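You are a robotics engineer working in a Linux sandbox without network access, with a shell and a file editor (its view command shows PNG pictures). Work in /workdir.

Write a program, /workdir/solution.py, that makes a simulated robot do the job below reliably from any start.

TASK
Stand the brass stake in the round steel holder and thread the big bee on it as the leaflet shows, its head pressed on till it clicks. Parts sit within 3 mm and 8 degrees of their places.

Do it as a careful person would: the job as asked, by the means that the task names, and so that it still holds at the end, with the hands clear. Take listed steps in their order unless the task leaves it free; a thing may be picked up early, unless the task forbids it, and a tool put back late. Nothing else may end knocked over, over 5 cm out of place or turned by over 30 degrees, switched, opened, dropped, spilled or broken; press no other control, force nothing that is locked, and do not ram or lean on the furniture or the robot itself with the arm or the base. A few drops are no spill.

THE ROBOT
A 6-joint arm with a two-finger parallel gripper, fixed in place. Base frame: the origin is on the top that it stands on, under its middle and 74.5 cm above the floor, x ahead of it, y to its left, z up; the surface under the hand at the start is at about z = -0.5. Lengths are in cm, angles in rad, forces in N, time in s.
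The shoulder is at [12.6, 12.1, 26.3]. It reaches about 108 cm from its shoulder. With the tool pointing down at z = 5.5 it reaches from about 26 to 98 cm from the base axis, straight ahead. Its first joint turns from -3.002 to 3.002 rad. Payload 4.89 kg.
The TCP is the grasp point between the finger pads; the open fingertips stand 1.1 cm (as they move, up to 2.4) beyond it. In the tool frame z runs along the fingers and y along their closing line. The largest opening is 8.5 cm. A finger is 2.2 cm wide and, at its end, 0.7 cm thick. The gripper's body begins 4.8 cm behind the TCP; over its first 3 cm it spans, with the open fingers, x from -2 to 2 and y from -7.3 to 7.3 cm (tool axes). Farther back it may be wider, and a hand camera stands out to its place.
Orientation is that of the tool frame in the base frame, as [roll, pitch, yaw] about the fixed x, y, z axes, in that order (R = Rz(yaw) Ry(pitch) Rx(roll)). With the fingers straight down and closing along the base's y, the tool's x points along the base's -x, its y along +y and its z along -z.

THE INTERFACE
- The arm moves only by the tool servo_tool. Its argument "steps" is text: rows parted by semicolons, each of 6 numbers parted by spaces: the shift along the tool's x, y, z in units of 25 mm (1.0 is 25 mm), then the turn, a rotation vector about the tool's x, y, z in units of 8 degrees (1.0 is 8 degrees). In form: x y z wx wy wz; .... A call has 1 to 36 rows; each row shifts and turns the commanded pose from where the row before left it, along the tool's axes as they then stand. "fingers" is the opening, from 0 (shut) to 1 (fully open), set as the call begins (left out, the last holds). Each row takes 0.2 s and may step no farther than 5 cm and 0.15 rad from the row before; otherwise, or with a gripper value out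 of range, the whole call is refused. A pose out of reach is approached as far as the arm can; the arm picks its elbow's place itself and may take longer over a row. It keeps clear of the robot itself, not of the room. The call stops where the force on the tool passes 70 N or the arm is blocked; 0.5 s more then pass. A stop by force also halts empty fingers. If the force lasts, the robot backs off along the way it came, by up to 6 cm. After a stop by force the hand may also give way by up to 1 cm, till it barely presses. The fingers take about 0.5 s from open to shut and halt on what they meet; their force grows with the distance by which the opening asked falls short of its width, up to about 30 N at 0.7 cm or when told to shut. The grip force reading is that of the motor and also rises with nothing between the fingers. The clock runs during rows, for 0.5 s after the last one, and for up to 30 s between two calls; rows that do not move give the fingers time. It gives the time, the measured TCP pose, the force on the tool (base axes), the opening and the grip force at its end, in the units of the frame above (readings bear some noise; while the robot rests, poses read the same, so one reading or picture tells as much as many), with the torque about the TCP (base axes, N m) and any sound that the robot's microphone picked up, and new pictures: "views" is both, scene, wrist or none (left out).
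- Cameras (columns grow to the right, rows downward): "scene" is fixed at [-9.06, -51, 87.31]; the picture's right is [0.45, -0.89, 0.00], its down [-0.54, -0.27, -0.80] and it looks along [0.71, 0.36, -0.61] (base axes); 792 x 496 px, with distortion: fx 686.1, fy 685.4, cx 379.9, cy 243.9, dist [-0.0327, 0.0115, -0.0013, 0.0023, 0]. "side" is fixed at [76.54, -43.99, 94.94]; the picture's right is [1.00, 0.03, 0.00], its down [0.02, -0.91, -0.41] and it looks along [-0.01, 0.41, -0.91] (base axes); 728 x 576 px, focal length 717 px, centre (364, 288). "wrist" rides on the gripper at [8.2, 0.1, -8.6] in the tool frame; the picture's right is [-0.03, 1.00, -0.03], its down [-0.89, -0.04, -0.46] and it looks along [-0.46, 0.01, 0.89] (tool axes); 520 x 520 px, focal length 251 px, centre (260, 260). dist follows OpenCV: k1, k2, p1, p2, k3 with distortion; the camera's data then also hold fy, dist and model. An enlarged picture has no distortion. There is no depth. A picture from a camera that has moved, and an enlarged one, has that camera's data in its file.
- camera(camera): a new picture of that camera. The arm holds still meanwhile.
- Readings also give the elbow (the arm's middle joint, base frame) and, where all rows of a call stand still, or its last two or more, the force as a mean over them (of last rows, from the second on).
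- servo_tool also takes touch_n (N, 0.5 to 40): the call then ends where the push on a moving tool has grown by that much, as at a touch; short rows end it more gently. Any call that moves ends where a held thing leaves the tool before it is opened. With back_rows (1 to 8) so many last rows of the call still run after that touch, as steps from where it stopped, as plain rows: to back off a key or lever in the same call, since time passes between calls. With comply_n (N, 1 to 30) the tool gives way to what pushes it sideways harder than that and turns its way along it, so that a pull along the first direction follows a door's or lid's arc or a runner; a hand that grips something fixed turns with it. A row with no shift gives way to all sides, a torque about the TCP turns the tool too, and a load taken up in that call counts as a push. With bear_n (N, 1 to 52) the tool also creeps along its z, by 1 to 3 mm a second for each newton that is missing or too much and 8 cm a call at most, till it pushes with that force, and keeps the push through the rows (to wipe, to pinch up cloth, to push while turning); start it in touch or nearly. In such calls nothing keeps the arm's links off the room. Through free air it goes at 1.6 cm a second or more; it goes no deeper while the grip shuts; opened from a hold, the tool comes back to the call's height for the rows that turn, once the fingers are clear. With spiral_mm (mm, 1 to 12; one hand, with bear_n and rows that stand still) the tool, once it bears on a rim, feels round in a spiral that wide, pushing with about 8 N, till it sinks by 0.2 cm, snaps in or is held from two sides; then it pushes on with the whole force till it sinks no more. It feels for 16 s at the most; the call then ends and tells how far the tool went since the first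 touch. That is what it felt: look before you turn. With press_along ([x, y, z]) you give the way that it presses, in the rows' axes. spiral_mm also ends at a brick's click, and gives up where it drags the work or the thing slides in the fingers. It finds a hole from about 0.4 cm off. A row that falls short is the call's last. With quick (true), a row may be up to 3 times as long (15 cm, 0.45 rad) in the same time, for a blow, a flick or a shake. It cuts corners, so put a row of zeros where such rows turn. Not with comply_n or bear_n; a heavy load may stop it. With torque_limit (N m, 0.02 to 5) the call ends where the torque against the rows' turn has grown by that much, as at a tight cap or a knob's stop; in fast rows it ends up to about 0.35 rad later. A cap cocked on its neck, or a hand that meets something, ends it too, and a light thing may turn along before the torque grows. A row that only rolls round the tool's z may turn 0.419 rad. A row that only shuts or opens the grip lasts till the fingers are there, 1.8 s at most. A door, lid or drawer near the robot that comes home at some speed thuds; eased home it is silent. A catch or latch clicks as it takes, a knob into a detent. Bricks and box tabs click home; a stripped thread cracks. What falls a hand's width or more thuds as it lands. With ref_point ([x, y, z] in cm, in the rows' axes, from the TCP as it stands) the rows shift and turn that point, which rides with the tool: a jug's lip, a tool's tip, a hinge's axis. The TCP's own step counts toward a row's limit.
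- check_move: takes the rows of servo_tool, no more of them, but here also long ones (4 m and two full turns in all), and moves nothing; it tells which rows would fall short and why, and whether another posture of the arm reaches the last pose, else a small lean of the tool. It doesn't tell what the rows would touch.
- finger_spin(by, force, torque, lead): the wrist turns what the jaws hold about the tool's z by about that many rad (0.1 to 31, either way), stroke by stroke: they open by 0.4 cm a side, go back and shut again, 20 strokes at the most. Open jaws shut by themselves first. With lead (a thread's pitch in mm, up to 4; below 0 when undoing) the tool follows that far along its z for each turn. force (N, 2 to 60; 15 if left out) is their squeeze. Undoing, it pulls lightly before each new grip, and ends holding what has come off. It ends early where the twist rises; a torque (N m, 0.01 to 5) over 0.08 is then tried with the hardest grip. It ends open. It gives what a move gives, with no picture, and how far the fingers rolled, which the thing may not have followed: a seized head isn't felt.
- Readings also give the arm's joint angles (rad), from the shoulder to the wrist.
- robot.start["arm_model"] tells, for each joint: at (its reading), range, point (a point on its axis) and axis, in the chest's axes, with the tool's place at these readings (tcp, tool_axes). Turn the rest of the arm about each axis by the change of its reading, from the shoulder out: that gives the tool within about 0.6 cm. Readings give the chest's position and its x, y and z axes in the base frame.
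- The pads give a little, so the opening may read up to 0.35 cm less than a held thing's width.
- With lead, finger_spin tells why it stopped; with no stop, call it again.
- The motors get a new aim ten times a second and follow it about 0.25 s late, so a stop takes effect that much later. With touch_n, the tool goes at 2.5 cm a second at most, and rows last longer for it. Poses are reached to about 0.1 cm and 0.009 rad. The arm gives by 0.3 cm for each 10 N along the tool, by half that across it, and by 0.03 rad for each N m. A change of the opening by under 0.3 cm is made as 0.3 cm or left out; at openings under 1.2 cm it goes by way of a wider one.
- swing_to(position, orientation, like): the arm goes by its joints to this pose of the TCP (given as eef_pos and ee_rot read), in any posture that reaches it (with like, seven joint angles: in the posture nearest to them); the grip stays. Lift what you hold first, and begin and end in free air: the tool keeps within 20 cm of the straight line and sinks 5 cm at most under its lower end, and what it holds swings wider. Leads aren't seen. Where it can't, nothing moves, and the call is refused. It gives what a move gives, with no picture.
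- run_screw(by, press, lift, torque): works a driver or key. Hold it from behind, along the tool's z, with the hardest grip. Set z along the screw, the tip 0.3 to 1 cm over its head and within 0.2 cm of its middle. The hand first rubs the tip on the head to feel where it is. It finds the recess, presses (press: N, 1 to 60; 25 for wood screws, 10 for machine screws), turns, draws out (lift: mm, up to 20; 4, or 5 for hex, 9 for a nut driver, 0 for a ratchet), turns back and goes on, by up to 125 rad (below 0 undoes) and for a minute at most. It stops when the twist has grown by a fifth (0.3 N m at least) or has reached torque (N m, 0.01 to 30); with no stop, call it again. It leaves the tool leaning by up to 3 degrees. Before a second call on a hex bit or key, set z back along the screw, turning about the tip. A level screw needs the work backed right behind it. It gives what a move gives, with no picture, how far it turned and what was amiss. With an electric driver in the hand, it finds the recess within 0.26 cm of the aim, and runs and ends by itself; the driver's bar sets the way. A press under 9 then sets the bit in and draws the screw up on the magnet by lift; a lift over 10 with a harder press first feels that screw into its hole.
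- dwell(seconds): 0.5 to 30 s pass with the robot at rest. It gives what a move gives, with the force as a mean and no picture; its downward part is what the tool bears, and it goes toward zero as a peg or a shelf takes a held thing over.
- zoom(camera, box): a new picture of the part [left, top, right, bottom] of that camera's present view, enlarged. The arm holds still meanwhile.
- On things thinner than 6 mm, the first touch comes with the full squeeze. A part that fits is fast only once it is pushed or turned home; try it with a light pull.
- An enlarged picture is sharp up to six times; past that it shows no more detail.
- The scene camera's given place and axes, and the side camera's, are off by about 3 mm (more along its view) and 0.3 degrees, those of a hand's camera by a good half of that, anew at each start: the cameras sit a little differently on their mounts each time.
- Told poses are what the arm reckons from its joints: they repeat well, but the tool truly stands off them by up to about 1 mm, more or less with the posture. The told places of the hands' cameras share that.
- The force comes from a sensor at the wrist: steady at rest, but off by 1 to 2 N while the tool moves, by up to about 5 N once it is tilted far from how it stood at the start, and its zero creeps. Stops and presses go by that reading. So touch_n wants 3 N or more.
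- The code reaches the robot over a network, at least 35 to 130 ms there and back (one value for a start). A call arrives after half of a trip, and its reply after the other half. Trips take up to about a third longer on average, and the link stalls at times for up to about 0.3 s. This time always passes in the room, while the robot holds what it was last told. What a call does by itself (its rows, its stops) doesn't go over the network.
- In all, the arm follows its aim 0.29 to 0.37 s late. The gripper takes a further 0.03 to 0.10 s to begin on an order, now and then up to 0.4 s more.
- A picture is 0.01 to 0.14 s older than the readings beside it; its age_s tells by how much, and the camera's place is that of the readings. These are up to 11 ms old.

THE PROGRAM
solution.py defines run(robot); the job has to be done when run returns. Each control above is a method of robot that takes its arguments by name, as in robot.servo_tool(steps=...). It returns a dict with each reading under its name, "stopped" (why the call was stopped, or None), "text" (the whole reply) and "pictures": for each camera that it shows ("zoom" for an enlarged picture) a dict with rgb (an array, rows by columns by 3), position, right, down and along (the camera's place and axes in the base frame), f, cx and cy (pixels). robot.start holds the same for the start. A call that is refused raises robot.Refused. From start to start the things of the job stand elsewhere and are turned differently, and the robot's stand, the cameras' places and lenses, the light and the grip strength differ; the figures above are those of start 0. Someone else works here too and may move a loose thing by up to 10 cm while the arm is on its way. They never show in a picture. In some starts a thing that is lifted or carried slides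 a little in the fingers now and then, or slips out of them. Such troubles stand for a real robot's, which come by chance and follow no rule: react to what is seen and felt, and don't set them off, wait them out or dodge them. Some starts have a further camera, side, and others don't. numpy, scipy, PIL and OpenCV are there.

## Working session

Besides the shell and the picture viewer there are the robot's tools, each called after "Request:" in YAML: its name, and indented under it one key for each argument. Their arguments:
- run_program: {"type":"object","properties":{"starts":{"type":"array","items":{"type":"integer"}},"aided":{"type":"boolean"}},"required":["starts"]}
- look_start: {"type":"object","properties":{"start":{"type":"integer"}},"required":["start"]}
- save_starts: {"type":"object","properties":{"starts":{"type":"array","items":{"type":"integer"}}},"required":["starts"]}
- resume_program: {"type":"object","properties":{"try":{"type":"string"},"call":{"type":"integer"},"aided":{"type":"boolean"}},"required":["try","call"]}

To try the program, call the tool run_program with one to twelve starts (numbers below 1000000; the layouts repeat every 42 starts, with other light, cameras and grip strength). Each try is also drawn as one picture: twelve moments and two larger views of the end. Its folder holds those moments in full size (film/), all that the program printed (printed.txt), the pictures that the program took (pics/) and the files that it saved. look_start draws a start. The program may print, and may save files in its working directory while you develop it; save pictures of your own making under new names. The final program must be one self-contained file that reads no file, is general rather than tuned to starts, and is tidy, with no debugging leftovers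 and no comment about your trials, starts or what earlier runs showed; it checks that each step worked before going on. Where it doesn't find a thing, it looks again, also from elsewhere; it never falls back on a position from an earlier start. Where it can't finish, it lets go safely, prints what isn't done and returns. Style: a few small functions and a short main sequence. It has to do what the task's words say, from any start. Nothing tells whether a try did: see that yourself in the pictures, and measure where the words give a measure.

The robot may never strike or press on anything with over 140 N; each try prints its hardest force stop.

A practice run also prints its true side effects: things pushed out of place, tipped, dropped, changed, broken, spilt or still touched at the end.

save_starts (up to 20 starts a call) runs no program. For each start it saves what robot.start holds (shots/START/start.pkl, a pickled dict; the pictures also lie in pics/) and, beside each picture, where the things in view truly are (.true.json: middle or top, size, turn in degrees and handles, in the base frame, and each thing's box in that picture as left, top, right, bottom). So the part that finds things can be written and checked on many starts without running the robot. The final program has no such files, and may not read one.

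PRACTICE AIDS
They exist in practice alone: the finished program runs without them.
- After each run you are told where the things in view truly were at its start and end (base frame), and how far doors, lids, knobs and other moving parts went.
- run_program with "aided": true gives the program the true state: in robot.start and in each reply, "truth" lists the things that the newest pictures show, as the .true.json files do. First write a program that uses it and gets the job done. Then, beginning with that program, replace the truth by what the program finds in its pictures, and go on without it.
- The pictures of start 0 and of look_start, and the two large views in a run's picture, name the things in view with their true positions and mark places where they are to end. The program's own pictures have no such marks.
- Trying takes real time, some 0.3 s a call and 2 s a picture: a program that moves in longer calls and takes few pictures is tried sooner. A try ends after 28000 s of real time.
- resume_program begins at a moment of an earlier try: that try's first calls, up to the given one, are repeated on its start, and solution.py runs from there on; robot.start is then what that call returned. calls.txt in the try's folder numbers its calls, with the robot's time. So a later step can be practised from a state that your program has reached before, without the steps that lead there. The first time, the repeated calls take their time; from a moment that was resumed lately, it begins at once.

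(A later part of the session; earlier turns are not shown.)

```bash
cd /workdir; cat src/30_match.py src/40_arm.py
```

```text
# ---------------------------------------------------------------- outline matching

def edge_strength(pic, blur, pixels, normals, widths):
    """Height of the colour step across an outline, and what is left of it beyond the step along it."""
    if blur not in pic:
        smooth = cv2.GaussianBlur(pic["rgb"].astype(np.float32), (0, 0), blur)
        pic[blur] = [cv2.Sobel(smooth, cv2.CV_32F, dx, 1 - dx, scale=0.31 * blur) for dx in (1, 0)]
    flank = normals * (np.maximum(widths, blur) * (widths > 0))[:, None]
    nx, ny = normals.T[:, :, None].astype(np.float32)
    (ax, ay), (bx, by) = ([sample(g, pixels + side) for g in pic[blur]] for side in (flank, -flank))
    product = ((ax * nx + ay * ny) * (bx * nx + by * ny)).sum(-1)
    across = np.sqrt(np.maximum(np.where(widths > 0, -product, product), 0))
    along = np.sqrt(abs(((ax * ny - ay * nx) * (bx * ny - by * nx)).sum(-1)))
    return across, np.maximum(across - 2 * along - 2, 0)


def seen_outline(pic, shape, frame):
    """A shape's outline as far as it is in the picture: points, pixels, normals and half widths."""
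    outline = shape(apply(inv(frame), pic["position"]))
    points = apply(frame, outline[:, :3])
    pixels = project(pic, points)
    along = unit(project(pic, apply(frame, outline[:, :3] + 0.01 * outline[:, 3:6])) - pixels)
    widths = outline[:, 6] * pic["f"] / ((points - pic["position"]) @ pic["along"])
    keep = ((pixels > 3) & (pixels < np.array(pic["rgb"].shape[1::-1]) - 4)).all(1)
    if "fingers" in pic:
        keep &= sample(pic["fingers"], pixels[None])[0] == 0
    return points[keep], pixels[keep], along[keep, ::-1] * [1, -1], widths[keep]


def flow(frame, modes, points):
    """Motion of the points under each mode (a shift and a turn about the frame's origin)."""
    return modes[:, None, :3] + np.cross(modes[:, None, 3:], points - frame[:3, 3])


def nudged(frame, twist):
    return shifted(pose(turn=twist[3:]) @ shifted(frame, -frame[:3, 3]), frame[:3, 3] + twist[:3])


def coarse_match(pic, shape, frame, modes):
    """Best placing of the outline on a grid over the first two modes, and its score."""
    points, pixels, normals, widths = (v[::2] for v in seen_outline(pic, shape, frame))
    if len(points) < 10:
        return frame, 0.0
    motion = flow(frame, modes[:2], points)
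    spans = norm(project(pic, points + motion) - pixels, axis=-1).max(1)
    axes = [np.linspace(-1, 1, 2 * min(int(s / 3) + 1, 35) + 1) for s in spans]
    grid = np.stack(np.meshgrid(*axes), -1).reshape(-1, 2)
    _, clean = edge_strength(pic, 3.0, project(pic, points + np.tensordot(grid, motion, 1)), normals, widths)
    score = (clean / (clean + 15)).mean(1)
    return nudged(frame, grid[score.argmax()] @ modes[:2]), score.max()


def edge_offsets(pic, shape, frame, modes, reach):
    """Per outline point: the distance to the likeliest edge, its change per mode, and its weight."""
    points, pixels, normals, widths = seen_outline(pic, shape, frame)
    if len(points) == 0:
        return np.zeros(1), np.zeros((1, len(modes))), np.zeros(1)
    steps = np.linspace(-reach, reach, 41)
    across, clean = edge_strength(pic, 1.2, pixels + steps[:, None, None] * normals, normals, widths)
    peaks = (across == ndimage.maximum_filter1d(across, 5, axis=0, mode="constant", cval=1e9))
    trust = peaks * clean / (clean + 15)
    best = (trust * np.exp(-(steps[:, None] / reach) ** 2)).argmax(0)
    slopes = ((project(pic, points + 0.01 * flow(frame, modes, points)) - pixels) * normals).sum(-1).T / 0.01
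    return steps[best], slopes, trust[best, np.arange(len(best))]


def refine(pics, shape, frame, modes):
    """Pull the outline onto the edges; gives the pose and the share of the outline that found one."""
    moved = np.zeros(len(modes))
    for reach in (9, 7, 5, 4, 3, 3):
        found = [edge_offsets(pic, shape, frame, modes, reach) for pic in pics]
        offset, slopes, trust = (np.concatenate(v) for v in zip(*found))
        step = np.zeros(len(modes))
        for _ in range(5):
            weight = 0.3 * trust / (1 + ((offset - slopes @ step) / (0.3 * reach)) ** 2) ** 2
            step = np.linalg.solve((slopes.T * weight) @ slopes + np.eye(len(modes)),
                                   (slopes.T * weight) @ offset - moved)
        moved += step
        frame = nudged(frame, step @ modes)
    return frame, np.mean((abs(offset - slopes @ step) < 1.5) & (trust > 0.25))


def match(pics, shape, guesses, modes, tries=1):
    """Fit a shape to the pictures, from the most promising of some guessed poses."""
    starts = sorted((coarse_match(pics[0], shape, guess, modes) for guess in guesses), key=lambda fit: -fit[1])
    return max((refine(pics, shape, frame, modes) for frame, _ in starts[:tries]), key=lambda fit: fit[1])


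def freedom(shifts, turns=(0, 0, 0), axes=np.eye(4)):
    """Modes of a fit: how far it may shift along and turn about each of the axes."""
    modes = np.kron(np.eye(2), axes[:3, :3].T) * np.r_[shifts, turns][:, None]
    return modes[modes.any(1)]


# ---------------------------------------------------------------- the arm

SHOULDER = np.array([6.0, 0.0, 26.3])
TRAVEL_HEIGHT = 31.0


def posture(tool):
    """For tool poses: points along the wrist and forearm, the reach to spare and the last joint's angle."""
    x, z = tool[..., :3, 0], tool[..., :3, 2]
    wrist = tool[..., :3, 3] - 24.2 * z
    out = (wrist - SHOULDER) * [1, 1, 0]
    sine = 13.4 / norm(out, axis=-1, keepdims=True)
    left = unit(out) * sine + np.cross(UP, unit(out)) * np.sqrt(abs(1 - sine ** 2))
    back = unit(np.cross(left, z))
    forearm = wrist + 10 * back - 13.4 * left
    inward = (SHOULDER - forearm) / 81.7
    stretch = norm(inward, axis=-1)
    to_elbow = inward + np.cross(left, unit(inward)) * np.sqrt(np.maximum(1 - stretch ** 2, 0))[..., None]
    points = [wrist + 10 * back] + [forearm + d * to_elbow for d in (0, 9, 18)]
    roll = np.arctan2((np.cross(back, x) * z).sum(-1), (back * x).sum(-1))
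    return np.stack(points, -2), 81.7 * (1 - stretch), roll


def within_reach(tool, spare):
    """Tool poses drawn in toward the shoulder until this much reach is left."""
    tool = tool.copy()
    lack = np.maximum(spare - posture(tool)[1], 0)[..., None]
    tool[..., :2, 3] -= 1.1 * lack * unit(tool[..., :2, 3] - SHOULDER[:2])
    return tool


def way_up(tool):
    """Poses from above a tool pose to the travelling height."""
    rise = np.zeros_like(tool)
    rise[..., 2, 3] = np.maximum(TRAVEL_HEIGHT - tool[..., 2, 3], 0)
    return [within_reach(tool + share * rise, 0.3 + 2 * share ** 2) for share in (0.15, 0.4, 0.7, 1)]


def path(start, goal, step):
    """Poses along a straight line, rolling the hand the way round that its last joint allows."""
    axis = np.cross(start[:3, 2], goal[:3, 2])
    swing = np.arctan2(norm(axis), start[:3, 2] @ goal[:3, 2])
    roll = posture(goal)[2] - posture(start)[2]
    roll += wrap(bearing((pose(turn=swing * unit(axis)) @ start)[:3, :3].T @ goal[:3, 0]) - roll)
    way = goal[:3, 3] - start[:3, 3]
    count = int(max(norm(way) / step, np.hypot(swing, roll) / 0.14)) + 1
    return [nudged(start, t * np.r_[way, swing * unit(axis)]) @ pose(turn=t * roll * UP)
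            for t in np.arange(1, count + 1) / count]


class Arm:
    """Moves the tool and takes pictures with the hand's camera."""

    def __init__(self, robot):
        self.robot = robot
        self.clicked = False
        self.note(robot.start)
        self.view = robot.camera(camera="wrist")["pictures"]["wrist"]
        self.view_tool = self.tool
        self.camera_error = np.zeros(3)
        self.held = None  # the thing in the fingers, with its pose in the tool frame
        self.taken_from = None

    def note(self, reply):
        self.reply = reply
        self.tool = pose(reply["eef_pos"], Rotation.from_euler("xyz", reply["ee_rot"]).as_rotvec())
        self.width = reply["grip_width"]
        self.clicked |= any(sound in str(reply.get("heard")) for sound in ("snap", "click"))

    def move(self, *goals, step=4.0, **options):
        """Go through the poses; False if a touch or a force stopped the arm."""
        poses = [self.tool]
        for goal in goals:
            poses += path(poses[-1], goal, step)
        steps = [inv(a) @ b for a, b in zip(poses, poses[1:] + poses[-1:])]
        rows = [np.r_[s[:3, 3] / 2.5, Rotation.from_matrix(s[:3, :3]).as_rotvec(degrees=True) / 8] for s in steps]
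        for first in range(0, len(rows), 36):
            text = ";".join(" ".join(f"{v:.5f}" for v in row) for row in rows[first:first + 36])
            self.note(self.robot.servo_tool(steps=text, **options))
            if self.held and self.width < self.held.kind.radius:
                name, self.held = self.held.kind.name, None
                raise Trouble(f"the {name} slipped out of the fingers")
            if self.reply["stopped"]:
                return False
        return True

    def go(self, *goals, **options):
        if not self.move(*goals, **options):
            raise Trouble(self.reply["stopped"])

    def travel(self, goal, **options):
        self.go(*way_up(self.tool))
        self.go(*way_up(goal)[::-1], within_reach(goal, 0.3), **options)

    def grip(self, opening):
        self.move(self.tool, fingers=float(np.clip(opening / 8.5, 0, 1)))

    def release(self):
        thing, self.held = self.held.carried_by(self.tool), None
        self.grip(self.width + 1.5)
        return thing

    def holding(self, place):
        """The tool pose that has the held thing at this place."""
        return place @ inv(self.held.frame)

    def look(self, points, margin):
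        """A picture enlarged to show the points and a margin round them."""
        points = apply(self.view_tool @ inv(self.tool), np.atleast_2d(points))
        pixels, size = project(self.view, points), len(self.view["rgb"])
        pad = margin * self.view["f"] / abs((points - self.view["position"]) @ self.view["along"])[:, None]
        low, high = (pixels - pad).min(0), (pixels + pad).max(0)
        half = int(np.clip((high - low).max() / 2, size / 12 + 1, size / 2))
        centre = np.clip((low + high) / 2, half, size - half).astype(int)
        pic = self.robot.zoom(camera="wrist", box=np.r_[centre - half, centre + half].tolist())["pictures"]["zoom"]
        pic = dict(pic, position=pic["position"] - self.tool[:3, :3] @ self.camera_error)
        return dict(pic, fingers=finger_mask(pic, self.tool, self.width))

    def calibrate(self):
        """Find how the camera sits on its bracket from where it sees the open fingers."""
        if self.camera_error.any():
            return
        self.grip(8.5)
        pics = [self.look(apply(self.tool, (0, y, -0.4)), 2.8) for y in (4.6, -4.6)]
        pics = [dict(pic, fingers=0 * pic["fingers"]) for pic in pics]
        guesses = [self.tool @ pose(d * np.array([-0.68, 0, 0.73])) for d in np.arange(-0.8, 0.9, 0.2)]
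        modes = freedom((0.8, 0.8, 0.5), axes=self.tool @ pose(turn=(0, -0.75, 0)))
        seen, quality = match(pics, pads_shape(8.5), guesses, modes, tries=len(guesses))
        if quality > 0.5:
            self.camera_error = (inv(self.tool) @ seen)[:3, 3]


def robot_balls(tools, opening):
    """Per tool pose, balls that enclose the hand and forearm; the six at the fingers' ends come first."""
    y, z = opening / 2, fingertip(opening)
    finger = [(0.6, y + 0.35, z - 0.5, 0.55), (-0.6, y + 0.35, z - 0.5, 0.55), (0, y + 0.6, z - 2.4, 1.2),
              (0, y + 1.6, z - 4.8, 1.6), (0, 4 + 0.3 * y, -6.5, 2.1)]
    body = [(0, 0, -7, 3), (0, 0, -11, 4.2), (0, 0, -16, 4.5), (0, 0, -21, 5), (0, 0, -26, 6),
            (8, 0, -8.8, 3.2), (5.5, 0, -12, 2.6)]
    hand = np.array([(x, side * y, z, r) for x, y, z, r in finger for side in (1, -1)] + body)
    points = hand[:, :3] @ tools[:, :3, :3].transpose(0, 2, 1) + tools[:, None, :3, 3]
    radii = np.r_[hand[:, 3], 6.5, 6.5, 5, 5]
    return np.dstack([np.concatenate([points, posture(tools)[0]], 1), np.tile(radii, (len(tools), 1))])


def finger_mask(pic, tool, opening):
    """Where the fingers hide the view."""
    mask = np.zeros(pic["rgb"].shape[:2], np.uint8)
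    for side, (thick, near, far) in itertools.product((1, -1), ((0.75, -0.05, 3.8), (2.4, 3.0, 6.0))):
        corners = [(x, side * (opening / 2 + y), fingertip(opening) - z)
                   for x in (-1.15, 1.15) for y in (-0.03, thick) for z in (near, far)]
        cv2.fillConvexPoly(mask, cv2.convexHull(project(pic, apply(tool, corners)).astype(np.int32)), 1)
    return mask
```

```bash
cd /workdir; cat src/45_finding.py src/50_bench.py
```

```text
# ---------------------------------------------------------------- recognising things

def tones(pic):
    """Per pixel, on a log scale: how green, how warm and how bright it is."""
    logs = np.log(cv2.GaussianBlur(pic["rgb"].astype(np.float32), (0, 0), 1.0) + 8)
    return logs @ np.float32([[-0.5, 1, 1 / 3], [1, 0, 1 / 3], [-0.5, -1, 1 / 3]])


def table_tone(tone):
    likely = tone[tone[..., 0] > abs(tone[..., 1]) / 2 + 0.02]
    if len(likely) < 500:
        raise Trouble("the table is not in view")
    return np.median(likely[likely[:, 0] > 0.6 * np.percentile(likely[:, 0], 90)], axis=0)


def ground_masks(pic):
    """Where a picture shows the green table top, and where the wooden floor."""
    tone = tones(pic)
    green, warm, _ = table_tone(tone)
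    table = (tone[..., 0] > 0.55 * green) & (abs(tone[..., 1] - warm) < 0.27)
    floor = cv2.morphologyEx(np.uint8(tone[..., 1] > warm + 0.4), cv2.MORPH_OPEN, np.ones((45, 45)))
    return np.uint8(table), cv2.dilate(floor, np.ones((7, 7)))


def spun(frame, count):
    """A pose turned about the vertical in equal steps."""
    return [nudged(frame, np.r_[0, 0, 0, 0, 0, 2 * np.pi * i / count]) for i in range(count)]


YAWS = np.array(spun(np.eye(4), 90))
HEAD_TURNS = {tilt: np.concatenate([YAWS @ pose(turn=(np.radians(tilt), 0, 0)) @ roll
                                    for roll in (YAWS[::3] if tilt else YAWS[:1])]) for tilt in (0, 35, 72, 90, 108)}


def head_poses(pic, centre):
    """For each tilt of a head at this place, the pose whose brass feelers and white eyes fit best, and how well."""
    size = int(0.4 * pic["f"] / norm(centre - pic["position"]))
    thin = cv2.morphologyEx(tones(pic), cv2.MORPH_TOPHAT, np.ones((size, size)))
    thin = cv2.dilate(thin, np.ones((size // 8 * 2 + 1,) * 2))
    toward = unit(pic["position"] - centre)
    for tilt, turns in HEAD_TURNS.items():
        feelers, eyes = (points @ turns[:, :3, :3].transpose(0, 2, 1) for points in (FEELERS[::3, :3], EYES))
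        in_view = (feelers @ toward > 0) | (norm(np.cross(feelers, toward), axis=-1) > 1.2)
        brass = np.minimum(sample(thin, project(pic, centre + feelers))[..., 1] / 0.35, 1) - 0.4
        white = np.minimum(sample(thin, project(pic, centre + eyes))[..., 2] / 0.8, 1) - 0.45
        score = (brass * in_view).mean(1) + 0.5 * (white * (eyes @ toward > 0.2)).mean(1)
        yield shifted(turns[score.argmax()], centre), score.max() + 0.08 * (tilt in HEAD.rests)


def locate_head(pic, guess, spread):
    frame, _ = match([pic], ball_shape, [guess], freedom(spread))
    for _ in range(2):
        fits = []
        for start, score in head_poses(pic, frame[:3, 3]):
            modes = np.r_[freedom(spread, (0, 0, 0.1)), freedom((0, 0, 0), (0, 0, 0.2), start)]
            fits.append((*refine([pic], head_shape, start, modes), score))
        frame, quality, _ = max(fits, key=lambda fit: fit[1] + fit[2])
    return Thing(HEAD, frame, quality)


def is_warm(pic, centre, radius, table):
    rings = centre + np.array([circle(0, share * radius) for share in (0.4, 0.55, 0.7)])
    return np.median(sample(tones(pic), project(pic, rings))[..., 1]) > table[1] + 0.4


def locate(pic, kind, guesses, spread):
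    """Fit a thing that rests on the table, within `spread` of one of the guessed poses."""
    if kind is HEAD:
        return locate_head(pic, guesses[0], spread)
    swivel = 0.15 if kind is WINGS or Thing(kind, guesses[0]).lies() else 0
    return Thing(kind, *match([pic], kind.shape, guesses, freedom(spread, (0, 0, swivel))))


def resting_poses(kind, tilt, spot):
    """How a thing may lie if a patch of it shows at this spot of the table."""
    frame = kind.resting(tilt, spot)
    if kind is WINGS:
        return [turn @ pose((x, -0.9, 0)) for turn in spun(frame, 90) for x in (3.7, -3.7)]
    if kind is STAKE:
        return [shifted(turn, turn[:3, 2] * [-6.4, -6.4, 0]) for turn in spun(frame, 180)]
    return spun(frame, 24 if tilt % 180 else 1)


def recognise(pic, spot, size, table, sought):
    """The thing that best explains a patch on the table, if any does. A sought one may have tumbled."""
    warm = is_warm(pic, spot + UP, size, table)
    options = [(kind, 0) for kind in (YELLOW, BLACK, BARREL, TAIL, WINGS, HEAD, NUT, REST, HOLDER)]
    options += [(sought, tilt) for tilt in sought.rests if tilt] if sought else []
    found = [locate(pic, kind, resting_poses(kind, tilt, spot), (0.45, 0.45, 0.4) if kind.radius < 1 else (1.3, 1.3, 0.4))
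             for kind, tilt in options
             if kind.warm == warm and -0.9 < max(kind.radius, 1.2) - size < (1.3 if tilt else 0.9)]
    found = [t for t in found if t.quality > 0.35 and abs(t.frame[2, 3] - t.rest_height() - spot[2]) < 2]
    return max(found, key=lambda t: t.quality - 0.08 * (t.tilt() > 15 and t.kind is not HEAD), default=None)


def socket_of(base):
    """Pose of a stake that stands upright in the rest or the holder."""
    return pose(base.frame[:3, 3] + (STAKE.rests[0] - base.rest_height()) * UP)


SWAY = np.r_[freedom((0, 0, 0), (0.075, 0.075, 0)), freedom((0.1, 0.1, 0.2))]


def stake_standing_in(pic, base):
    stake = Thing(STAKE, *match([pic], stake_top_shape, [socket_of(base)], SWAY))
    return [stake] if stake.quality > 0.35 else []


# ---------------------------------------------------------------- the table

CELL, MAP_REACH = 0.25, 135.0
MAP = np.moveaxis(np.mgrid[-MAP_REACH:MAP_REACH:CELL, -MAP_REACH:MAP_REACH:CELL, 0:1], 0, -1)[:, :, 0]


def table_bearing(table):
    """The direction in which the table stretches away from the arm."""
    out = MAP[table > 0] - SHOULDER * [1, 1, 0]
    out = out[abs(norm(out, axis=1) - 70) < 18]
    return bearing(np.median(unit(out), axis=0))


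def islands(table):
    """Middles and radii of the patches that the table surrounds, largest first."""
    solid = cv2.morphologyEx(1 - table, cv2.MORPH_CLOSE, np.ones((3, 3)))
    depth = cv2.GaussianBlur(CELL * cv2.distanceTransform(solid, cv2.DIST_L2, 5), (0, 0), 1)
    peaks = (depth == cv2.dilate(depth, np.ones((9, 9)))) & (depth > 0.45) & (depth < 5)
    found = sorted(zip(MAP[peaks], depth[peaks]), key=lambda p: -p[1])
    return [(spot, size) for spot, size in found if surrounded(table, spot, 1.3 * size + 0.8)]


def surrounded(table, spot, radius):
    return map_value(table, spot + circle(0, radius)).mean() > 0.55


def map_value(layer, points):
    cells = np.moveaxis(points[..., :2] + MAP_REACH, -1, 0) / CELL
    return ndimage.map_coordinates(layer, cells, order=0, mode="nearest")


def signed_distance(free):
    return CELL * (cv2.distanceTransform(free, cv2.DIST_L2, 5) - cv2.distanceTransform(1 - free, cv2.DIST_L2, 5))


class Bench:
    """What is known of the table: its height, the things on it and the room between them."""

    def __init__(self, arm):
        self.arm = arm
        self.height = -0.5
        self.bearing = 0.0
        self.things = []
        self.stake = None  # once it stands in the holder
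        self.parts = []  # on the stake, with their poses in its frame
        self.snags = []  # balls where the fingers met something unforeseen
        self.room = self.bare = self.tone = None
        self.variations = itertools.cycle([(0, 0), (-7, -5), (3, 3)])

    def bee(self):
        return [self.stake] + [part.carried_by(self.stake.frame) for part in self.parts] if self.stake else []

    def socket(self):
        """The stake's frame, as it stands or is to stand in the holder."""
        return self.stake.frame if self.stake else socket_of(self.find(HOLDER))

    def loose(self):
        return [thing for thing in self.things if thing.kind is not STAKE]

    def in_the_end(self):
        """Balls round what will be in the way once the bee stands, wherever its wings point."""
        stake = Thing(STAKE, self.socket())
        return balls_of(self.loose() + [stake] + [Thing(WINGS, f) for f in spun(shifted(stake.frame, 12.8 * UP), 6)])

    def from_above(self, pic, mask, level=0.0):
        return sample(mask, project(pic, MAP + (self.height + level) * UP))

    def face_table(self):
        scene = self.arm.robot.camera(camera="scene")["pictures"]["scene"]
        self.bearing = table_bearing(self.from_above(scene, ground_masks(scene)[0]))

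    def survey(self, sought=None):
        """Look over the table from a few places, other ones each time."""
        self.things, bare, free = [], 0, 0
        more, aside = next(self.variations)
        for ahead, left, farthest in ((52, 0, 62), (70, -3, 80), (84, -8, 115), (84, 6, 115)):
            place = apply(pose((SHOULDER[0], 0, TRAVEL_HEIGHT), self.bearing * UP), (ahead + more, left + aside, 0))
            self.arm.travel(hand_pose(place, self.bearing + np.pi, -0.15), fingers=1.0)
            self.arm.calibrate()
            pic = self.arm.look(place, 100)
            table, floor = ground_masks(pic)
            bare, free = bare | self.from_above(pic, table), free | self.from_above(pic, table | floor)
            self.tone = table_tone(tones(pic))
            self.identify(self.from_above(pic, table, 1.0), ahead + more - 12, farthest, sought)
        self.bare, self.room = self.distances(bare), self.distances(free)

    def distances(self, area):
        """A map of the distance to the border of an area, in which known things count as part of it."""
        for x, y, _, radius in balls_of(self.things + self.bee()):
            area[np.hypot(MAP[..., 0] - x, MAP[..., 1] - y) < radius + 1] = 1
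        return signed_distance(cv2.morphologyEx(area, cv2.MORPH_CLOSE, np.ones((5, 5))))

    def identify(self, table, nearest, farthest, sought):
        for spot, size in islands(table):
            balls = balls_of(self.things)
            known = (cdist([spot[:2]], balls[:, :2]) < balls[:, 3]).any()
            if known or not nearest < norm((spot - SHOULDER)[:2]) < farthest:
                continue
            spot = spot + self.height * UP
            pic = self.arm.look(spot + UP, 9)
            thing = recognise(pic, spot, size, self.tone, sought)
            if thing and surrounded(table, thing.frame[:3, 3], thing.kind.radius + 1.2):
                self.things.append(thing)
                if thing.kind in (REST, HOLDER) and not self.stake:
                    self.things += stake_standing_in(pic, thing)
                elif thing.kind is HOLDER and 1 < norm((thing.frame - self.stake.frame)[:2, 3]) < 12:
                    self.stake.frame[:2, 3] = thing.frame[:2, 3]

    def known(self, kind):
        return sorted((thing for thing in self.things if thing.kind is kind), key=lambda thing: -thing.quality)

    def search(self, *kinds):
        for _ in range(3):
            if not all(map(self.known, kinds)):
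                self.survey(next(kind for kind in kinds if not self.known(kind)))

    def find(self, kind):
        self.search(kind)
        if not self.known(kind):
            raise Stuck(f"the {kind.name} is not to be found")
        return self.known(kind)[0]

    def free_spots(self):
        """A few roomy spots of the table within easy reach, the best first."""
        spots, balls = MAP[::6, ::6].reshape(-1, 3), np.r_[balls_of(self.things), self.in_the_end()]
        gaps = np.c_[map_value(self.bare, spots), cdist(spots[:, :2], balls[:, :2]) - balls[:, 3]].min(1)
        merit = np.minimum(gaps, 7) - 0.2 * np.maximum(abs(norm((spots - SHOULDER)[:, :2], axis=1) - 70) - 12, 0)
        for _ in range(4):
            best = merit.argmax()
            if gaps[best] > 3:
                yield spots[best]
            merit[norm(spots - spots[best], axis=1) < 8] = -np.inf

    def free_places(self, thing):
        """Poses in which a thing could rest as it does now, at the free spots."""
        balls, here = balls_of(self.things + self.bee()), thing.grip_point() * [1, 1, 0]
        places = [place for spot in self.free_spots() for place in pose(spot) @ YAWS[::6] @ shifted(thing.frame, -here)]
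        return [place for place in places if self.gap(balls_of([Thing(thing.kind, place)]), balls) > 0.3]

    def gap(self, balls, others):
        """The least gap between a set of balls and what stands on the table."""
        points, radii = balls[..., :3], balls[..., 3]
        above = points[..., 2] - radii - self.height
        # What was not recognised counts as 5 cm high and as rising inward like a leaflet's face.
        unknown = map_value(self.room, points) + np.where(above > 5, above / 2 + 0.4 * radii, 0)
        known = (cdist(points.reshape(-1, 3), others[:, :3]) - others[:, 3]).min(1, initial=99)
        return (np.minimum(unknown, known.reshape(above.shape)) - radii).min(-1)

    def clearance(self, tools, opening, others):
        """Per tool pose, the least gap between the robot and the table with what stands on it."""
        balls = robot_balls(tools, opening)
        return np.minimum(self.gap(balls, others), (balls[:, 6:, 2] - balls[:, 6:, 3]).min(1) - self.height)

    def stereo(self, start, back, aside, points):
        """Two pictures of some points, taken past the fingers on either side of a tool pose."""
        pics, shares = [], np.array([1, 0.75, 0.5, 0.25])
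        for side in (aside, -aside):
            away = np.maximum(start[:3, :3] @ (-back, side, -1.5), (-99, -99, 1))
            views = within_reach(np.array([shifted(start, share * away) for share in shares]), 0.4)
            room = self.clearance(views, self.arm.width, balls_of(self.things))
            self.arm.go(views[np.argmax(np.minimum(room, 0.5) + 0.1 * shares)])
            pics.append(self.arm.look(points, 2.6))
        return pics

    def look_again(self, thing):
        """Measure a thing's pose from close by; a bead may prove to lie another way up."""
        kind, balls = thing.kind, balls_of([thing])
        pic = self.arm.look(balls[:, :3], balls[:, 3].max() + 1.3)
        seen = locate(pic, kind, [thing.frame], (1, 1, 0.1 * (kind is HOLDER)))
        for tilt in kind.rests if kind in (TAIL, YELLOW, BLACK, BARREL) else ():
            spot = thing.frame[:3, 3] - thing.rest_height() * UP
            other = locate(pic, kind, resting_poses(kind, tilt, spot), (1, 1, 0))
            seen = other if other.quality > seen.quality + 0.1 else seen
        if seen.quality < 0.35:
            raise Trouble(f"the {kind.name} is no longer where it was seen")
        thing.frame = seen.frame

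    def settle(self):
        for thing in self.things:
            thing.frame[2, 3] = self.height + thing.rest_height()
```

```bash
cd /workdir; cat src/60_plan.py src/70_steps.py
```

```text
# ---------------------------------------------------------------- choosing grasps

LEANS = np.radians([-60, -50, -40, -30, -20, -10, 0, 10, 20, 25, 30, 35, 40, 45, 50, 55, 60])
TURNS = np.radians(np.arange(0, 360, 10))


def skew(thing, turn):
    """How far from square the fingers meet a thing when they come from this side."""
    return round(abs(wrap(2 * turn)) / 2, 3) if thing.lies() or thing.kind is WINGS else 0.0


def opening_for(kind, askew=False):
    return min(2 * kind.radius + (5 if askew and kind is not WINGS else 1.5), 8.5)


def grasp_pose(thing, turn, lean):
    """Tool pose that takes a thing from a side, with the pads' lower corners just above its underside."""
    kind, frame, centre = thing.kind, thing.frame, thing.grip_point()
    if thing.is_planted():
        return shifted(frame, centre - frame[:3, 3]) @ hand_pose((0, 0, 0), turn, lean)
    sin, cos = np.sin(abs(lean) + 1e-6), np.cos(lean)
    spare = 0.4 if kind is HEAD and not thing.lies() else 0.13  # the head may creep up while it is pressed on
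    if kind is WINGS and skew(thing, turn):  # by the top of the hub, above the blades
        centre, spare = centre + 0.4 * UP, 0.6
    height = thing.rest_height() + centre[2] - frame[2, 3] - spare
    ahead = min(height * (cos / sin - sin / cos) / 2, (1.1 - height * sin) / cos)
    if thing.lies() and kind is not STAKE and sin > 0.45:
        ahead = max(ahead, 2.2 * cos - kind.rests[0] + 0.1)  # once it is upright, the pads must not reach below it
    across, depth = ahead * cos + height * sin - 1.1, height * cos - ahead * sin
    facing = bearing(frame[:3, 2 if thing.lies() else 0])
    return (hand_pose(centre, facing + turn, lean)
            @ pose((-np.sign(lean) * across, 0, depth - fingertip(2 * kind.radius))))


def rating(bench, tools, opening, others):
    """How good tool poses are to work at and to rise from; minus infinity where they will not do."""
    _, spare, roll = posture(tools)
    lean = np.arccos(np.clip(-tools[:, 2, 2], -1, 1))
    score = 0.5 * np.minimum(spare - 2.5, 0) - lean ** 2 + 0.5 * np.minimum(tools[:, 2, 0], 0) - 0.05 * abs(roll)
    able = (spare > 0.4) & (abs(roll) < 2.98) & (lean < 1.2) & (abs(tools[:, 2, 1]) < 0.15)
    gap = np.min([bench.clearance(t, opening, others) for t in [tools[able]] + way_up(tools[able])], axis=0)
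    score[able] += np.where(gap > 0, 3 * np.minimum(gap - 1, 0), -np.inf)
    return np.where(able, score, -np.inf)


def is_clear(bench, tools):
    """Whether the hand can pass through these poses with the thing that it holds."""
    others, held = balls_of(bench.things + bench.bee()), balls_of(map(bench.arm.held.carried_by, tools))
    return (abs(posture(tools)[2]).max() < 3 and bench.clearance(tools, bench.arm.width, others).min() > 0.8
            and bench.gap(held, others) > 0.2 and (held[:, 2] - held[:, 3]).min() > bench.height + 1)


def low_route(bench, goal):
    """Poses that bring the held thing above a tool pose, keeping it low for as long as the way is clear."""
    start = bench.arm.tool
    way = (goal - start)[:3, 3]
    for rise, share in itertools.product((0, 2, 4, 7, 11, 15, 20), (0.8, 0.6, 0.4, 0.2, 0)):
        top, turned_hand = max(rise, way[2] + 2), shifted(goal, way * [share - 1, share - 1, -1])
        corners = [shifted(start, rise * UP), shifted(turned_hand, rise * UP), shifted(turned_hand, top * UP),
                   shifted(goal, (top - way[2]) * UP)]
        tools = within_reach(np.concatenate([path(a, b, 3.0) for a, b in zip(corners, corners[1:])]), 0.35)
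        if is_clear(bench, tools):
            return [within_reach(corners[0], 0.35), *tools]
    return way_up(start) + way_up(goal)[::-1]


def seat_level(bench, kind):
    """Where along the stake the next part belongs."""
    if kind in (STAKE, HEAD):
        return TIP if kind is HEAD else 0.0
    return COLLAR_TOP + sum(2 * part.rest_height() for part in bench.parts) + kind.rests[0]


def seats(bench, kind):
    """The poses in the stake's frame that the next part may have; the head faces the way the wings do."""
    turns = [bearing(part.frame[:3, 0]) for part in bench.parts if part.kind is WINGS and kind is HEAD] or TURNS
    return np.array([pose(seat_level(bench, kind) * UP, turn * UP) for turn in turns])


def plan(bench, thing, early):
    """The way to grasp a thing next, and where to set it down if it cannot go straight to its seat.

    If it is too early to mount it, it will have to get there past the bee that stands by then.
    """
    leans = LEANS[LEANS <= 0] if thing.is_planted() else LEANS  # else the fingers would hide the stake's foot
    kind, ways = thing.kind, list(itertools.product(TURNS, leans))
    grips = inv(thing.frame) @ np.array([grasp_pose(thing, *way) for way in ways])
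    skews = np.array([skew(thing, turn) for turn, _ in ways])
    square = np.where(skews > 0, -np.inf, 0)
    now = then = np.vstack([balls_of(bench.things + bench.bee()), *bench.snags])

    def rated(places, others, askew=False):
        return np.reshape([rating(bench, p @ grips, opening_for(kind, askew), others) for p in places], (-1, len(ways)))

    if kind is STAKE or thing.tilt() < 15:
        there = square + rated(bench.socket() @ seats(bench, kind), balls_of(bench.loose()))
        stops, then = [None] * len(there), bench.in_the_end() if early else now
    else:
        stops = bench.free_places(Thing(kind, kind.resting(0 if thing.lies() else 87, bench.height * UP)))
        there = square + rated(stops, now)
    scores = there + rated([thing.frame], then)
    if scores.max(initial=-np.inf) < -5 and not thing.is_planted():
        here = np.maximum(square + rated([thing.frame], now), rated([thing.frame], now, askew=True) - 4 * skews)
        here[:, skews > (1.6 if kind in (WINGS, HEAD) else 1.1)] = -np.inf
        handier = bench.free_places(thing)
        onward = (rated(handier, then) + there.max(0, initial=-np.inf)).max(1, keepdims=True)
        stops, scores = stops + handier, np.r_[scores, here + rated(handier, now) + onward - 1]
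    if not np.isfinite(scores).any():
        return None, None
    stop, way = np.unravel_index(scores.argmax(), scores.shape)
    return ways[way], stops[stop]


# ---------------------------------------------------------------- checking by sight

def stack_shape(parts):
    """What shows of the stake and the topmost of its parts."""
    if not parts:
        return stake_top_shape
    top = parts[-1]
    shape = placed(hub_shape if top.kind is WINGS else top.kind.shape, top.frame)
    if top.kind is HEAD:
        return shape
    return together(shape, rod_shape(top.frame[2, 3] + top.rest_height(), TIP - 0.3), tip_shape)


def sight_part(pics, stake, part):
    """How well a part shows on the stake; measures which way the wings point."""
    frame, winged = stake.frame @ part.frame, part.kind is WINGS
    wobble = freedom((0.05, 0.05, 0.05), (0.1, 0.1, 0.3 * winged), frame)[::-1]
    guesses = frame @ np.array(spun(np.eye(4), 12 if winged else 1))
    seen, quality = match(pics, wing_ends_shape if winged else part.kind.shape, guesses, wobble, tries=3)
    if winged and quality > 0.3:
        part.frame = pose(part.frame[:3, 3], bearing((inv(stake.frame) @ seen)[:3, 0]) * UP)
    return quality


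def sight_stake(bench, stake, parts=()):
    """Measure how the stake stands, and see that the topmost of its parts sits in its place."""
    shown = [part for part in parts if part.kind is WINGS or part is parts[-1]]
    points = apply(stake.frame, np.r_[[TIP * UP], balls_of(shown)[:, :3] if parts else [COLLAR_TOP * UP]])
    start = bench.arm.tool
    for back, aside in ((2, 5.5), (5, 8)):
        pics = bench.stereo(start, back, aside, points)
        frame, quality = match(pics, stack_shape(parts), [stake.frame], SWAY)
        if quality > 0.35 and abs(frame[2, 3] - stake.rest_height() - bench.height) < 0.4:
            stake.frame = frame
            qualities = [quality] + [sight_part(pics, stake, part) for part in shown]
            if qualities[-1] > 0.3:
                return
    raise Trouble(f"the {parts[-1].kind.name if parts else 'stake'} is not seen in its place")


def sight_held(arm):
    """Measure how the held thing sits in the fingers, where it may have slid; False if it isn't seen."""
    kind, pivot = arm.held.kind, arm.tool @ pose(1.5 * UP)
    thing = arm.held.carried_by(arm.tool)
    pics = [arm.look(balls[:, :3], 2.8) for balls in np.array_split(balls_of([thing]), 1 + (kind is STAKE))]
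    shape = placed(kind.shape, inv(pivot) @ thing.frame)
    swivel = 0.25 * (kind in (WINGS, HEAD)) * thing.frame[:3, 2]
    swivel = [np.r_[np.cross(swivel, (pivot - thing.frame)[:3, 3]), swivel]]
    in_place = match(pics, shape, [pivot], np.r_[swivel, freedom((0.1, 0.1, 0), (0.02, 0.03, 0.02), pivot)[[1, 0, 2, 3, 4]]])
    slides = [pivot @ pose(z * UP, (0, turn, 0)) for z in np.arange(-0.6, 1, 0.3) for turn in np.arange(-0.3, 0.31, 0.1)]
    modes = freedom((0.7, 0.1, 0.3), (0.02, 0.06, 0.02), pivot)[[0, 4, 1, 2, 3, 5]]
    slid = match(pics, shape, slides, np.r_[modes, swivel], tries=4)
    seen, quality = slid if slid[1] > in_place[1] + 0.12 else in_place
    if quality > 0.35:
        arm.held.frame = inv(arm.tool) @ seen @ inv(pivot) @ thing.frame
    return quality > 0.35


# ---------------------------------------------------------------- steps

def best_pose(bench, tools, opening, others):
    scores = rating(bench, np.array(tools), opening, balls_of(others))
    if not np.isfinite(scores).any():
        raise Trouble("there is no room for the hand")
    return scores.argmax()


def feel_table(bench):
    """Take the table's height from the things on it, then more closely from a light touch."""
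    arm = bench.arm
    spots = list(bench.free_spots())
    bench.height = np.median([thing.frame[2, 3] - thing.rest_height() for thing in bench.things])
    tools = [hand_pose(spot + (bench.height + fingertip(2)) * UP, turn, 0) for spot in spots for turn in TURNS]
    tool = tools[best_pose(bench, tools, 2, bench.things)]
    arm.travel(shifted(tool, 1.5 * UP), fingers=2 / 8.5)
    if not arm.move(shifted(tool, -UP), step=0.12, touch_n=4):
        bench.height = arm.tool[2, 3] - fingertip(arm.width)


def approach(bench, thing, way):
    """Go above a thing and measure it; False if it turns out to need another grasp."""
    planned, tilt = grasp_pose(thing, *way), thing.tilt()
    bench.arm.travel(shifted(planned, 5 * UP), fingers=opening_for(thing.kind, skew(thing, way[0])) / 8.5)
    if thing.is_planted():
        sight_stake(bench, thing)
    else:
        bench.look_again(thing)
    needed = grasp_pose(thing, *way)
    return norm((needed - planned)[:3, :3]) < 0.2 and abs(thing.tilt() - tilt) < 10 and posture(needed)[1] > 0.25


def pick(bench, thing, way):
    """Take hold of a thing from above it, and lift it."""
    arm, kind, goal, askew = bench.arm, thing.kind, grasp_pose(thing, *way), skew(thing, way[0])
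    arm.go(shifted(goal, (5 if kind is STAKE else 3.5) * UP))
    if not arm.move(goal, touch_n=5) and norm((arm.tool - goal)[:3, 3]) > 0.25:
        bench.snags += list(robot_balls(arm.tool[None], arm.width)[0, :4] * [1, 1, 1, 0])
        raise Trouble(f"the fingers met something on their way to the {kind.name}")
    arm.grip(0)
    if arm.width < kind.radius or abs(arm.width - 2 * kind.radius) > (2 if askew else 0.3):
        arm.grip(max(opening_for(kind, askew), arm.width + 0.5))
        raise Trouble(f"the fingers missed the {kind.name}")
    off_centre = apply(inv(arm.tool), thing.grip_point()) * [0, 1, 0]
    arm.held, arm.taken_from = thing.carried_by(pose(-off_centre) @ inv(arm.tool)), thing.frame
    arm.go(shifted(arm.tool, 3.5 * (thing.frame[:3, 2] if thing.is_planted() else UP)), step=1.0)


def carry(bench, goal):
    bench.arm.go(*low_route(bench, goal), within_reach(goal, 0.3))


def put_down(bench, place):
    """Set the held thing down and rise from it; gives the thing as it was left."""
    arm = bench.arm
    hover = (3.5 if arm.held.kind is STAKE else 2) * UP
    carry(bench, shifted(arm.holding(place), hover))
    sight_held(arm)
    arm.go(shifted(arm.holding(place), hover))
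    arm.move(arm.holding(place), touch_n=4)
    thing = arm.release()
    arm.go(*way_up(arm.tool)[:1], step=1.0)
    return Thing(thing.kind, place)


def fetch(bench, thing, early=False):
    """Get a part into the fingers so that it can be mounted, setting it down on the way if need be.

    If it is too early for that, only stand it where it can be reached when its turn comes.
    """
    bench.settle()
    bench.things.remove(thing)
    for _ in range(6):
        way, stop = plan(bench, thing, early)
        if early and stop is None:
            return bench.things.append(thing)
        if way is None:
            break
        grip = inv(thing.frame) @ grasp_pose(thing, *way)
        if approach(bench, thing, way):
            pick(bench, thing, way)
            if stop is None:
                return None
            # The hand keeps its planned pose, even if the thing proved to be rolled about its own axis.
            thing = put_down(bench, min(stop @ YAWS, key=lambda place: norm(bench.arm.holding(place) - stop @ grip)))
    raise Trouble(f"no grasp suits the {thing.kind.name}")


def lay_out(bench, kinds):
    """Before the bee is in the way, see that the parts still to come are upright and within reach."""
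    for kind in dict.fromkeys(kinds):
        for thing in bench.known(kind)[:kinds.count(kind)]:
            fetch(bench, thing, early=True)


def press(arm, home, axis):
    """Push the head down the axis bit by bit, till it has clicked and bears, or the tool is home without that."""
    unloaded, arm.clicked = arm.reply["wrist_force"][2], False
    arm.move(home, touch_n=4)
    for _ in range(40):
        push, left = arm.reply["wrist_force"][2] - unloaded, (arm.tool - home)[:3, 3] @ axis
        if (push > 9 or left < -0.6) if arm.clicked else (push > 48 or left < 0.1):
            break
        arm.move(shifted(home, (left - 0.15) * axis))
    arm.move(shifted(arm.tool, 0.04 * max(push, 0) * axis))


def insert(bench, seat):
    """Bring the held part over its seat, lower it in and let it go."""
    arm, kind = bench.arm, bench.arm.held.kind
    entry = HOLE_DEPTH if kind is STAKE else TIP + kind.rests[0] - seat[2, 3]

    def above(height):
        return arm.holding(bench.socket() @ shifted(seat, height * UP))

    carry(bench, above(entry + 1.5))
    for attempt in range(5):
        if bench.stake:
            sight_stake(bench, bench.stake, bench.parts)
        else:
            bench.look_again(bench.find(HOLDER))
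        if not sight_held(arm):
            raise Trouble(f"the {kind.name} sits badly in the fingers")
        aside = 0.2 * heading(2.1 * attempt) * (attempt > 1)
        arm.go(above(entry + 1.5), shifted(above(entry + 0.4), aside))
        if kind is HEAD:
            press(arm, above(0), bench.socket()[:3, 2])
        else:  # no deeper than keeps the stake's tip off the palm
            arm.move(shifted(above(max(entry - 6, 0.12)), aside), touch_n=4)
        clear = above(entry + 2)
        if (above(entry) - arm.tool)[2, 3] > (0.6 if kind is HEAD else 1.2):
            arm.release()
            return arm.go(clear)
        arm.go(clear)
    raise Trouble(f"the {kind.name} does not go into its place")


def press_from_above(bench, head):
    """Press a head that is only partly on, with the fingertips on either side of its feelers."""
    arm = bench.arm
    sight_stake(bench, bench.stake, [head.carried_by(pose(0.5 * UP))])
    crown = bench.stake.frame @ head.frame @ pose(1.1 * UP)
    homes = crown @ [hand_pose((0, 0, 0), turn + off, lean) @ pose((0.9 * np.sign(lean), 0, -fingertip(1)))
                     for turn in (0, np.pi) for off in (0, -0.15, 0.15) for lean in LEANS]
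    home = homes[best_pose(bench, homes, 1, bench.things)]
    arm.travel(shifted(home, 2.5 * UP), fingers=1 / 8.5)
    press(arm, shifted(home, -0.4 * crown[:3, 2]), crown[:3, 2])
    arm.go(shifted(home, 2.5 * UP), fingers=opening_for(HEAD) / 8.5)
    if not arm.clicked:
        raise Stuck("the head does not click")


def mount(bench, kind):
    """Fetch the next part, put it in its place and see that it sits there."""
    arm = bench.arm
    fetch(bench, bench.find(kind))
    options = seats(bench, kind)
    part = Thing(kind, options[best_pose(bench, arm.holding(bench.socket() @ options), opening_for(kind), bench.things)])
    insert(bench, part.frame)
    if kind is HEAD and not arm.clicked:
        press_from_above(bench, part)
    stake = bench.stake or Thing(STAKE, bench.socket())
    parts = [] if kind is STAKE else bench.parts + [part]
    sight_stake(bench, stake, parts)
    bench.stake, bench.parts = stake, parts


def clear_hands(bench):
    if bench.arm.held:
        put_down(bench, bench.arm.taken_from)
    bench.arm.go(*way_up(bench.arm.tool))


def keep_trying(bench, kind, *later):
    """Mount a part; after a mishap, put it back, look over the table again and start anew."""
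    for attempt in range(7):
        if attempt % 3 == 0:
            bench.snags.clear()
        try:
            if attempt:
                clear_hands(bench)
                bench.survey(kind)
            if not bench.stake:
                bench.search(kind, *later, HOLDER)
            if attempt or not bench.parts:
                lay_out(bench, later)
            return mount(bench, kind)
        except (Trouble, bench.arm.robot.Refused) as trouble:
            print(f"Setback: {trouble}.")
    raise Stuck(f"the {kind.name} could not be put in its place")


def run(robot):
    bench, to_do = Bench(Arm(robot)), list(LEAFLET_ORDER)
    try:
        bench.face_table()
        bench.survey()
        feel_table(bench)
        while to_do:
            keep_trying(bench, *to_do)
            del to_do[0]
    except (Stuck, Trouble, robot.Refused) as reason:
        print(f"Not done: {reason}. Not in place: {', '.join(kind.name for kind in to_do)}.")
    with suppress(Trouble, robot.Refused):
        clear_hands(bench)
```

```bash
cd /workdir; ls my runs | head -150; cat my/ed.py my/rec.py my/rp.py my/pl.py my/sh.py my/hp.py; cat my/x3.py
```

```text
my:
a.png
b.png
ba.py
base.py
build.sh
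c1.py
calls.py
cam0.npy
cams.npy
dev.py
e.txt
e1.py
e2.py
e3.py
e4.py
ed.py
err.py
gr.py
hp.py
hs.pkl
hs.py
ht.py
ik.py
isl.py
last.py
lf.py
m_scene_0.png
m_scene_12.png
m_scene_24.png
m_side_0.png
m_side_12.png
m_side_24.png
m_wrist_0.png
m_wrist_12.png
m_wrist_24.png
mont.py
multi.py
p1.py
pl.py
plantest.py
rec.py
rp.py
sh.py
slips.py
src_v1
src_v2
t1.py
t2.py
t3.py
t4.py
t5.py
t6.py
t7.py
why.py
x0.py
x1.py
x2.py
x3.py

runs:
004_start0
005_start0
006_start0
007_start0
008_start0
009_start0
009_start1
009_start12
009_start17
010_start12
011_start0
012_start0
013_start10
013_start12
013_start14
013_start2
013_start23
013_start35
013_start5
013_start7
014_start1
014_start3
015_start13
015_start3
015_start4
015_start6
015_start8
015_start9
016_start9
017_start9
018_start9
019_start12
019_start13
019_start14
019_start4
019_start5
019_start9
020_start1
020_start14
020_start5
020_start50001
020_start6
020_start7
021_start11
021_start15
021_start16
021_start18
021_start19
021_start20
021_start21
021_start22
021_start24
021_start25
022_start15
022_start16
022_start24
022_start26
022_start27
022_start6
023_start15
023_start28
023_start29
023_start30
023_start31
023_start32
023_start33
023_start34
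024_start31
025_start38
def sub(f,*pairs):
    p='/workdir/src/'+f+'.py';s=open(p).read()
    for a,b in zip(pairs[::2],pairs[1::2]):
        if isinstance(a,tuple):
            i=s.index(a[0]);j=s.index(a[1],i) if a[1] else len(s);s=s[:i]+b+s[j:]
        else:
            assert s.count(a)==1,(s.count(a),a);s=s.replace(a,b)
    open(p,'w').write(s)


import pickle, traceback, io, contextlib
np.set_printoptions(precision=2,suppress=True,linewidth=200)
class Recorder:
    def __init__(s,robot):
        s.r=robot; s.Refused=robot.Refused; s.log=[]; s.start=s.keep('start',{},robot.start)
    def keep(s,name,kw,reply):
        slim={k:v for k,v in reply.items() if k!='pictures'}
        slim['pictures']={c:{k:v for k,v in p.items() if k!='rgb'} for c,p in (reply.get('pictures') or {}).items()}
        s.log.append((name,kw,slim)); s.truth=reply.get('truth')
        return {k:v for k,v in reply.items() if k!='truth'}
    def __getattr__(s,name):
        return lambda **kw: s.keep(name,kw,getattr(s.r,name)(**kw))
plain_run=run
def run(robot):
    rec=Recorder(robot)
    try: plain_run(rec)
    finally: pickle.dump(rec.log,open('rec.pkl','wb'))
"""replay: rp.py RUN [from_call to_call] -> fits overlay in a.png"""
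import dev,sys,inspect,warnings
warnings.simplefilter('ignore')
from dev import *
fits=[];benches=[];R=None
_refine=dev.refine
def refine2(pics,shape,frame,modes):
    F,q=_refine(pics,shape,frame,modes)
    st=[];f=sys._getframe(1)
    while f and len(st)<6: st.append(f.f_code.co_name);f=f.f_back
    fits.append(dict(i=R.i,who=[s for s in st if s not in('match','locate','<listcomp>','<genexpr>')][0],pics=[{k:v for k,v in p.items() if isinstance(k,str)} for p in pics],shape=shape,F=F,q=q,truth=R.truth,G=frame));return F,q
dev.refine=refine2
_init=dev.Bench.__init__
def init2(s,*a): benches.append(s);_init(s,*a)
dev.Bench.__init__=init2
def replay(name,upto=None):
    global R
    fits.clear();R=Replay(name)
    if upto: R.L=R.L[:upto+1]
    try: dev.run(R)
    except Replay.End as e: print('replay ended',e)
    return R
def showmap(b,f='b.png'):
    im=np.dstack([np.uint8(np.where(b.room>0,200,np.clip(120+8*b.room,0,255)))]*3)
    for x,y,z,r in balls_of(b.things+b.bee()): cv2.circle(im,(int((y+MAP_REACH)/CELL),int((x+MAP_REACH)/CELL)),int(r/CELL),(0,0,255),1)
    c=(SHOULDER+70*heading(b.bearing)+MAP_REACH)/CELL
    return cv2.getRectSubPix(im,(420,420),(c[1],c[0]))
if __name__=='__main__':
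    lo,hi=(int(sys.argv[2]),int(sys.argv[3])) if len(sys.argv)>2 else (0,9999)
    replay(sys.argv[1],hi);ims=[]
    for f in fits:
        if lo<=f['i']<=hi and (f['who'] not in('recognise','calibrate') or 'all' in sys.argv):
            for p in f['pics']:
                im=draw(p,f['shape'],f['F']);cv2.putText(im,'%d %s %.2f'%(f['i'],f['who'],f['q']),(5,30),0,1,(255,0,0),2);ims.append(im)
    n=8 if len(ims)>15 else 5 if len(ims)>4 else len(ims);w=min(1900//n,400)
    cv2.imwrite('a.png',mont(ims,n,w,w));cv2.imwrite('b.png',showmap(benches[-1]))
"""pl.py RUN : list plans"""
import rp,dev
from rp import *
_p=dev.plan
def p2(b,th,early):
    r=_p(b,th,early)
    if not early or r[1] is not None or r[0] is None:
      if len(sys.argv)<3 or sys.argv[2] in th.kind.name: print('call',rp.R.i,th.kind.name,'early' if early else '',th.frame[:3,3].round(1),th.frame[:3,2].round(2),th.frame[:3,0].round(2),None if r[0] is None else np.degrees(r[0]),None if r[1] is None else r[1][:3,3].round(1))
    return r
dev.plan=p2
_s=dev.Bench.survey
def s2(b,*a):
    _s(b,*a)
    if 'survey' in sys.argv: print('survey',rp.R.i,[(t.kind.name[:7],*t.frame[:2,3].round().tolist(),round(float(t.quality),2)) for t in b.things])
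dev.Bench.survey=s2
replay(sys.argv[1])
import sys,pickle,glob,re
for d in sorted(glob.glob('/workdir/runs/'+sys.argv[1])):
    try: L=pickle.load(open(d+'/rec.pkl','rb'))
    except Exception: continue
    n=0
    for i,(nm,k,r) in enumerate(L):
        if nm!='servo_tool': continue
        x=[l for l in r['text'].split('\n') if not re.match(r'(clock|eef_pos|ee_rot|wrist_force|moment|grip_w|grasp_f|joint|elbow|chest|stop|heard|mean|the force|force)',l) and l.strip()]
        if x and n<int(sys.argv[2]): n+=1;print(d[14:],i,r['clock'],r['eef_pos'],r['joint angles'],[l[-170:] for l in x])
from dev import *
for d in sorted(glob.glob('/workdir/runs/'+sys.argv[1])):
    try: L=pickle.load(open(d+'/rec.pkl','rb'))
    except Exception: continue
    sn=[i for i,(n,k,r) in enumerate(L) if 'snap' in str(r.get('heard'))]
    if not sn: continue
    g=[i for i,(n,k,r) in enumerate(L[:sn[-1]]) if k.get('fingers')==0][-1];out=[];F=[];turn=None;ws=[]
    for i in range(g,len(L)):
        n,k,r=L[i]
        if n=='servo_tool':
            T=tool_of(r)
            if 'touch_n' in k: F=[];ws=[];z=L[i-1][2]['wrist_force'][2];on=True
            if 'fingers' in k and len(F)>1: out.append('[F%.0f w%.2f>%.2f%s]'%(max(F)-z,ws[0],ws[-1],'*' if i>sn[-1] else ''));F=[]
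            elif F or 'touch_n' in k: F.append(r['wrist_force'][2]);ws.append(r['grip_width'])
        elif L[i+1][0]!='zoom' and (i+2>=len(L) or L[i+2][0]!='zoom'):
            t={x['name']:x for x in r['truth']}
            if 'bee head' not in t or 'pair of large wings' not in t: continue
            h,w=t['bee head'],t['pair of large wings']
            if turn is None: a=np.degrees(hand_angles(T));turn=(a[0]-h['yaw'])%360;out.append('turn%3.0f(%2.0f) lean%3.0f'%(turn,turn%30,a[1]))
            out.append('d%+.0f t%d'%((h['yaw']-w['yaw']+180)%360-180,h['tilt']))
    print(d[14:17],d[23:].rjust(5),*out)


def run(robot):
    import pickle
    arm=Arm(robot); out=[]
    def chk(*goals):
        poses=[arm.tool]+list(goals)
        steps=[inv(a)@b for a,b in zip(poses,poses[1:])]
        rows=[np.r_[s[:3,3]/2.5,Rotation.from_matrix(s[:3,:3]).as_rotvec(degrees=True)/8] for s in steps]
        return robot.check_move(steps=";".join(" ".join(f"{v:.5f}" for v in row) for row in rows))
    az=-np.pi/2
    arm.travel(hand_pose((0,62,35),az,0))
    for r in (45,55,65,75,85):
        for z in (5,18,31,44):
            goals=[hand_pose(SHOULDER*[1,1,0]+r*heading(a)+z*UP,az,0) for a in np.arange(1.7,3.1,0.04)]
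            rep=chk(*goals); out.append((r,z,rep))
    pickle.dump(out,open('chk.pkl','wb'))
    print([(r,z,rep['text'][18:25]) for r,z,rep in out])
```

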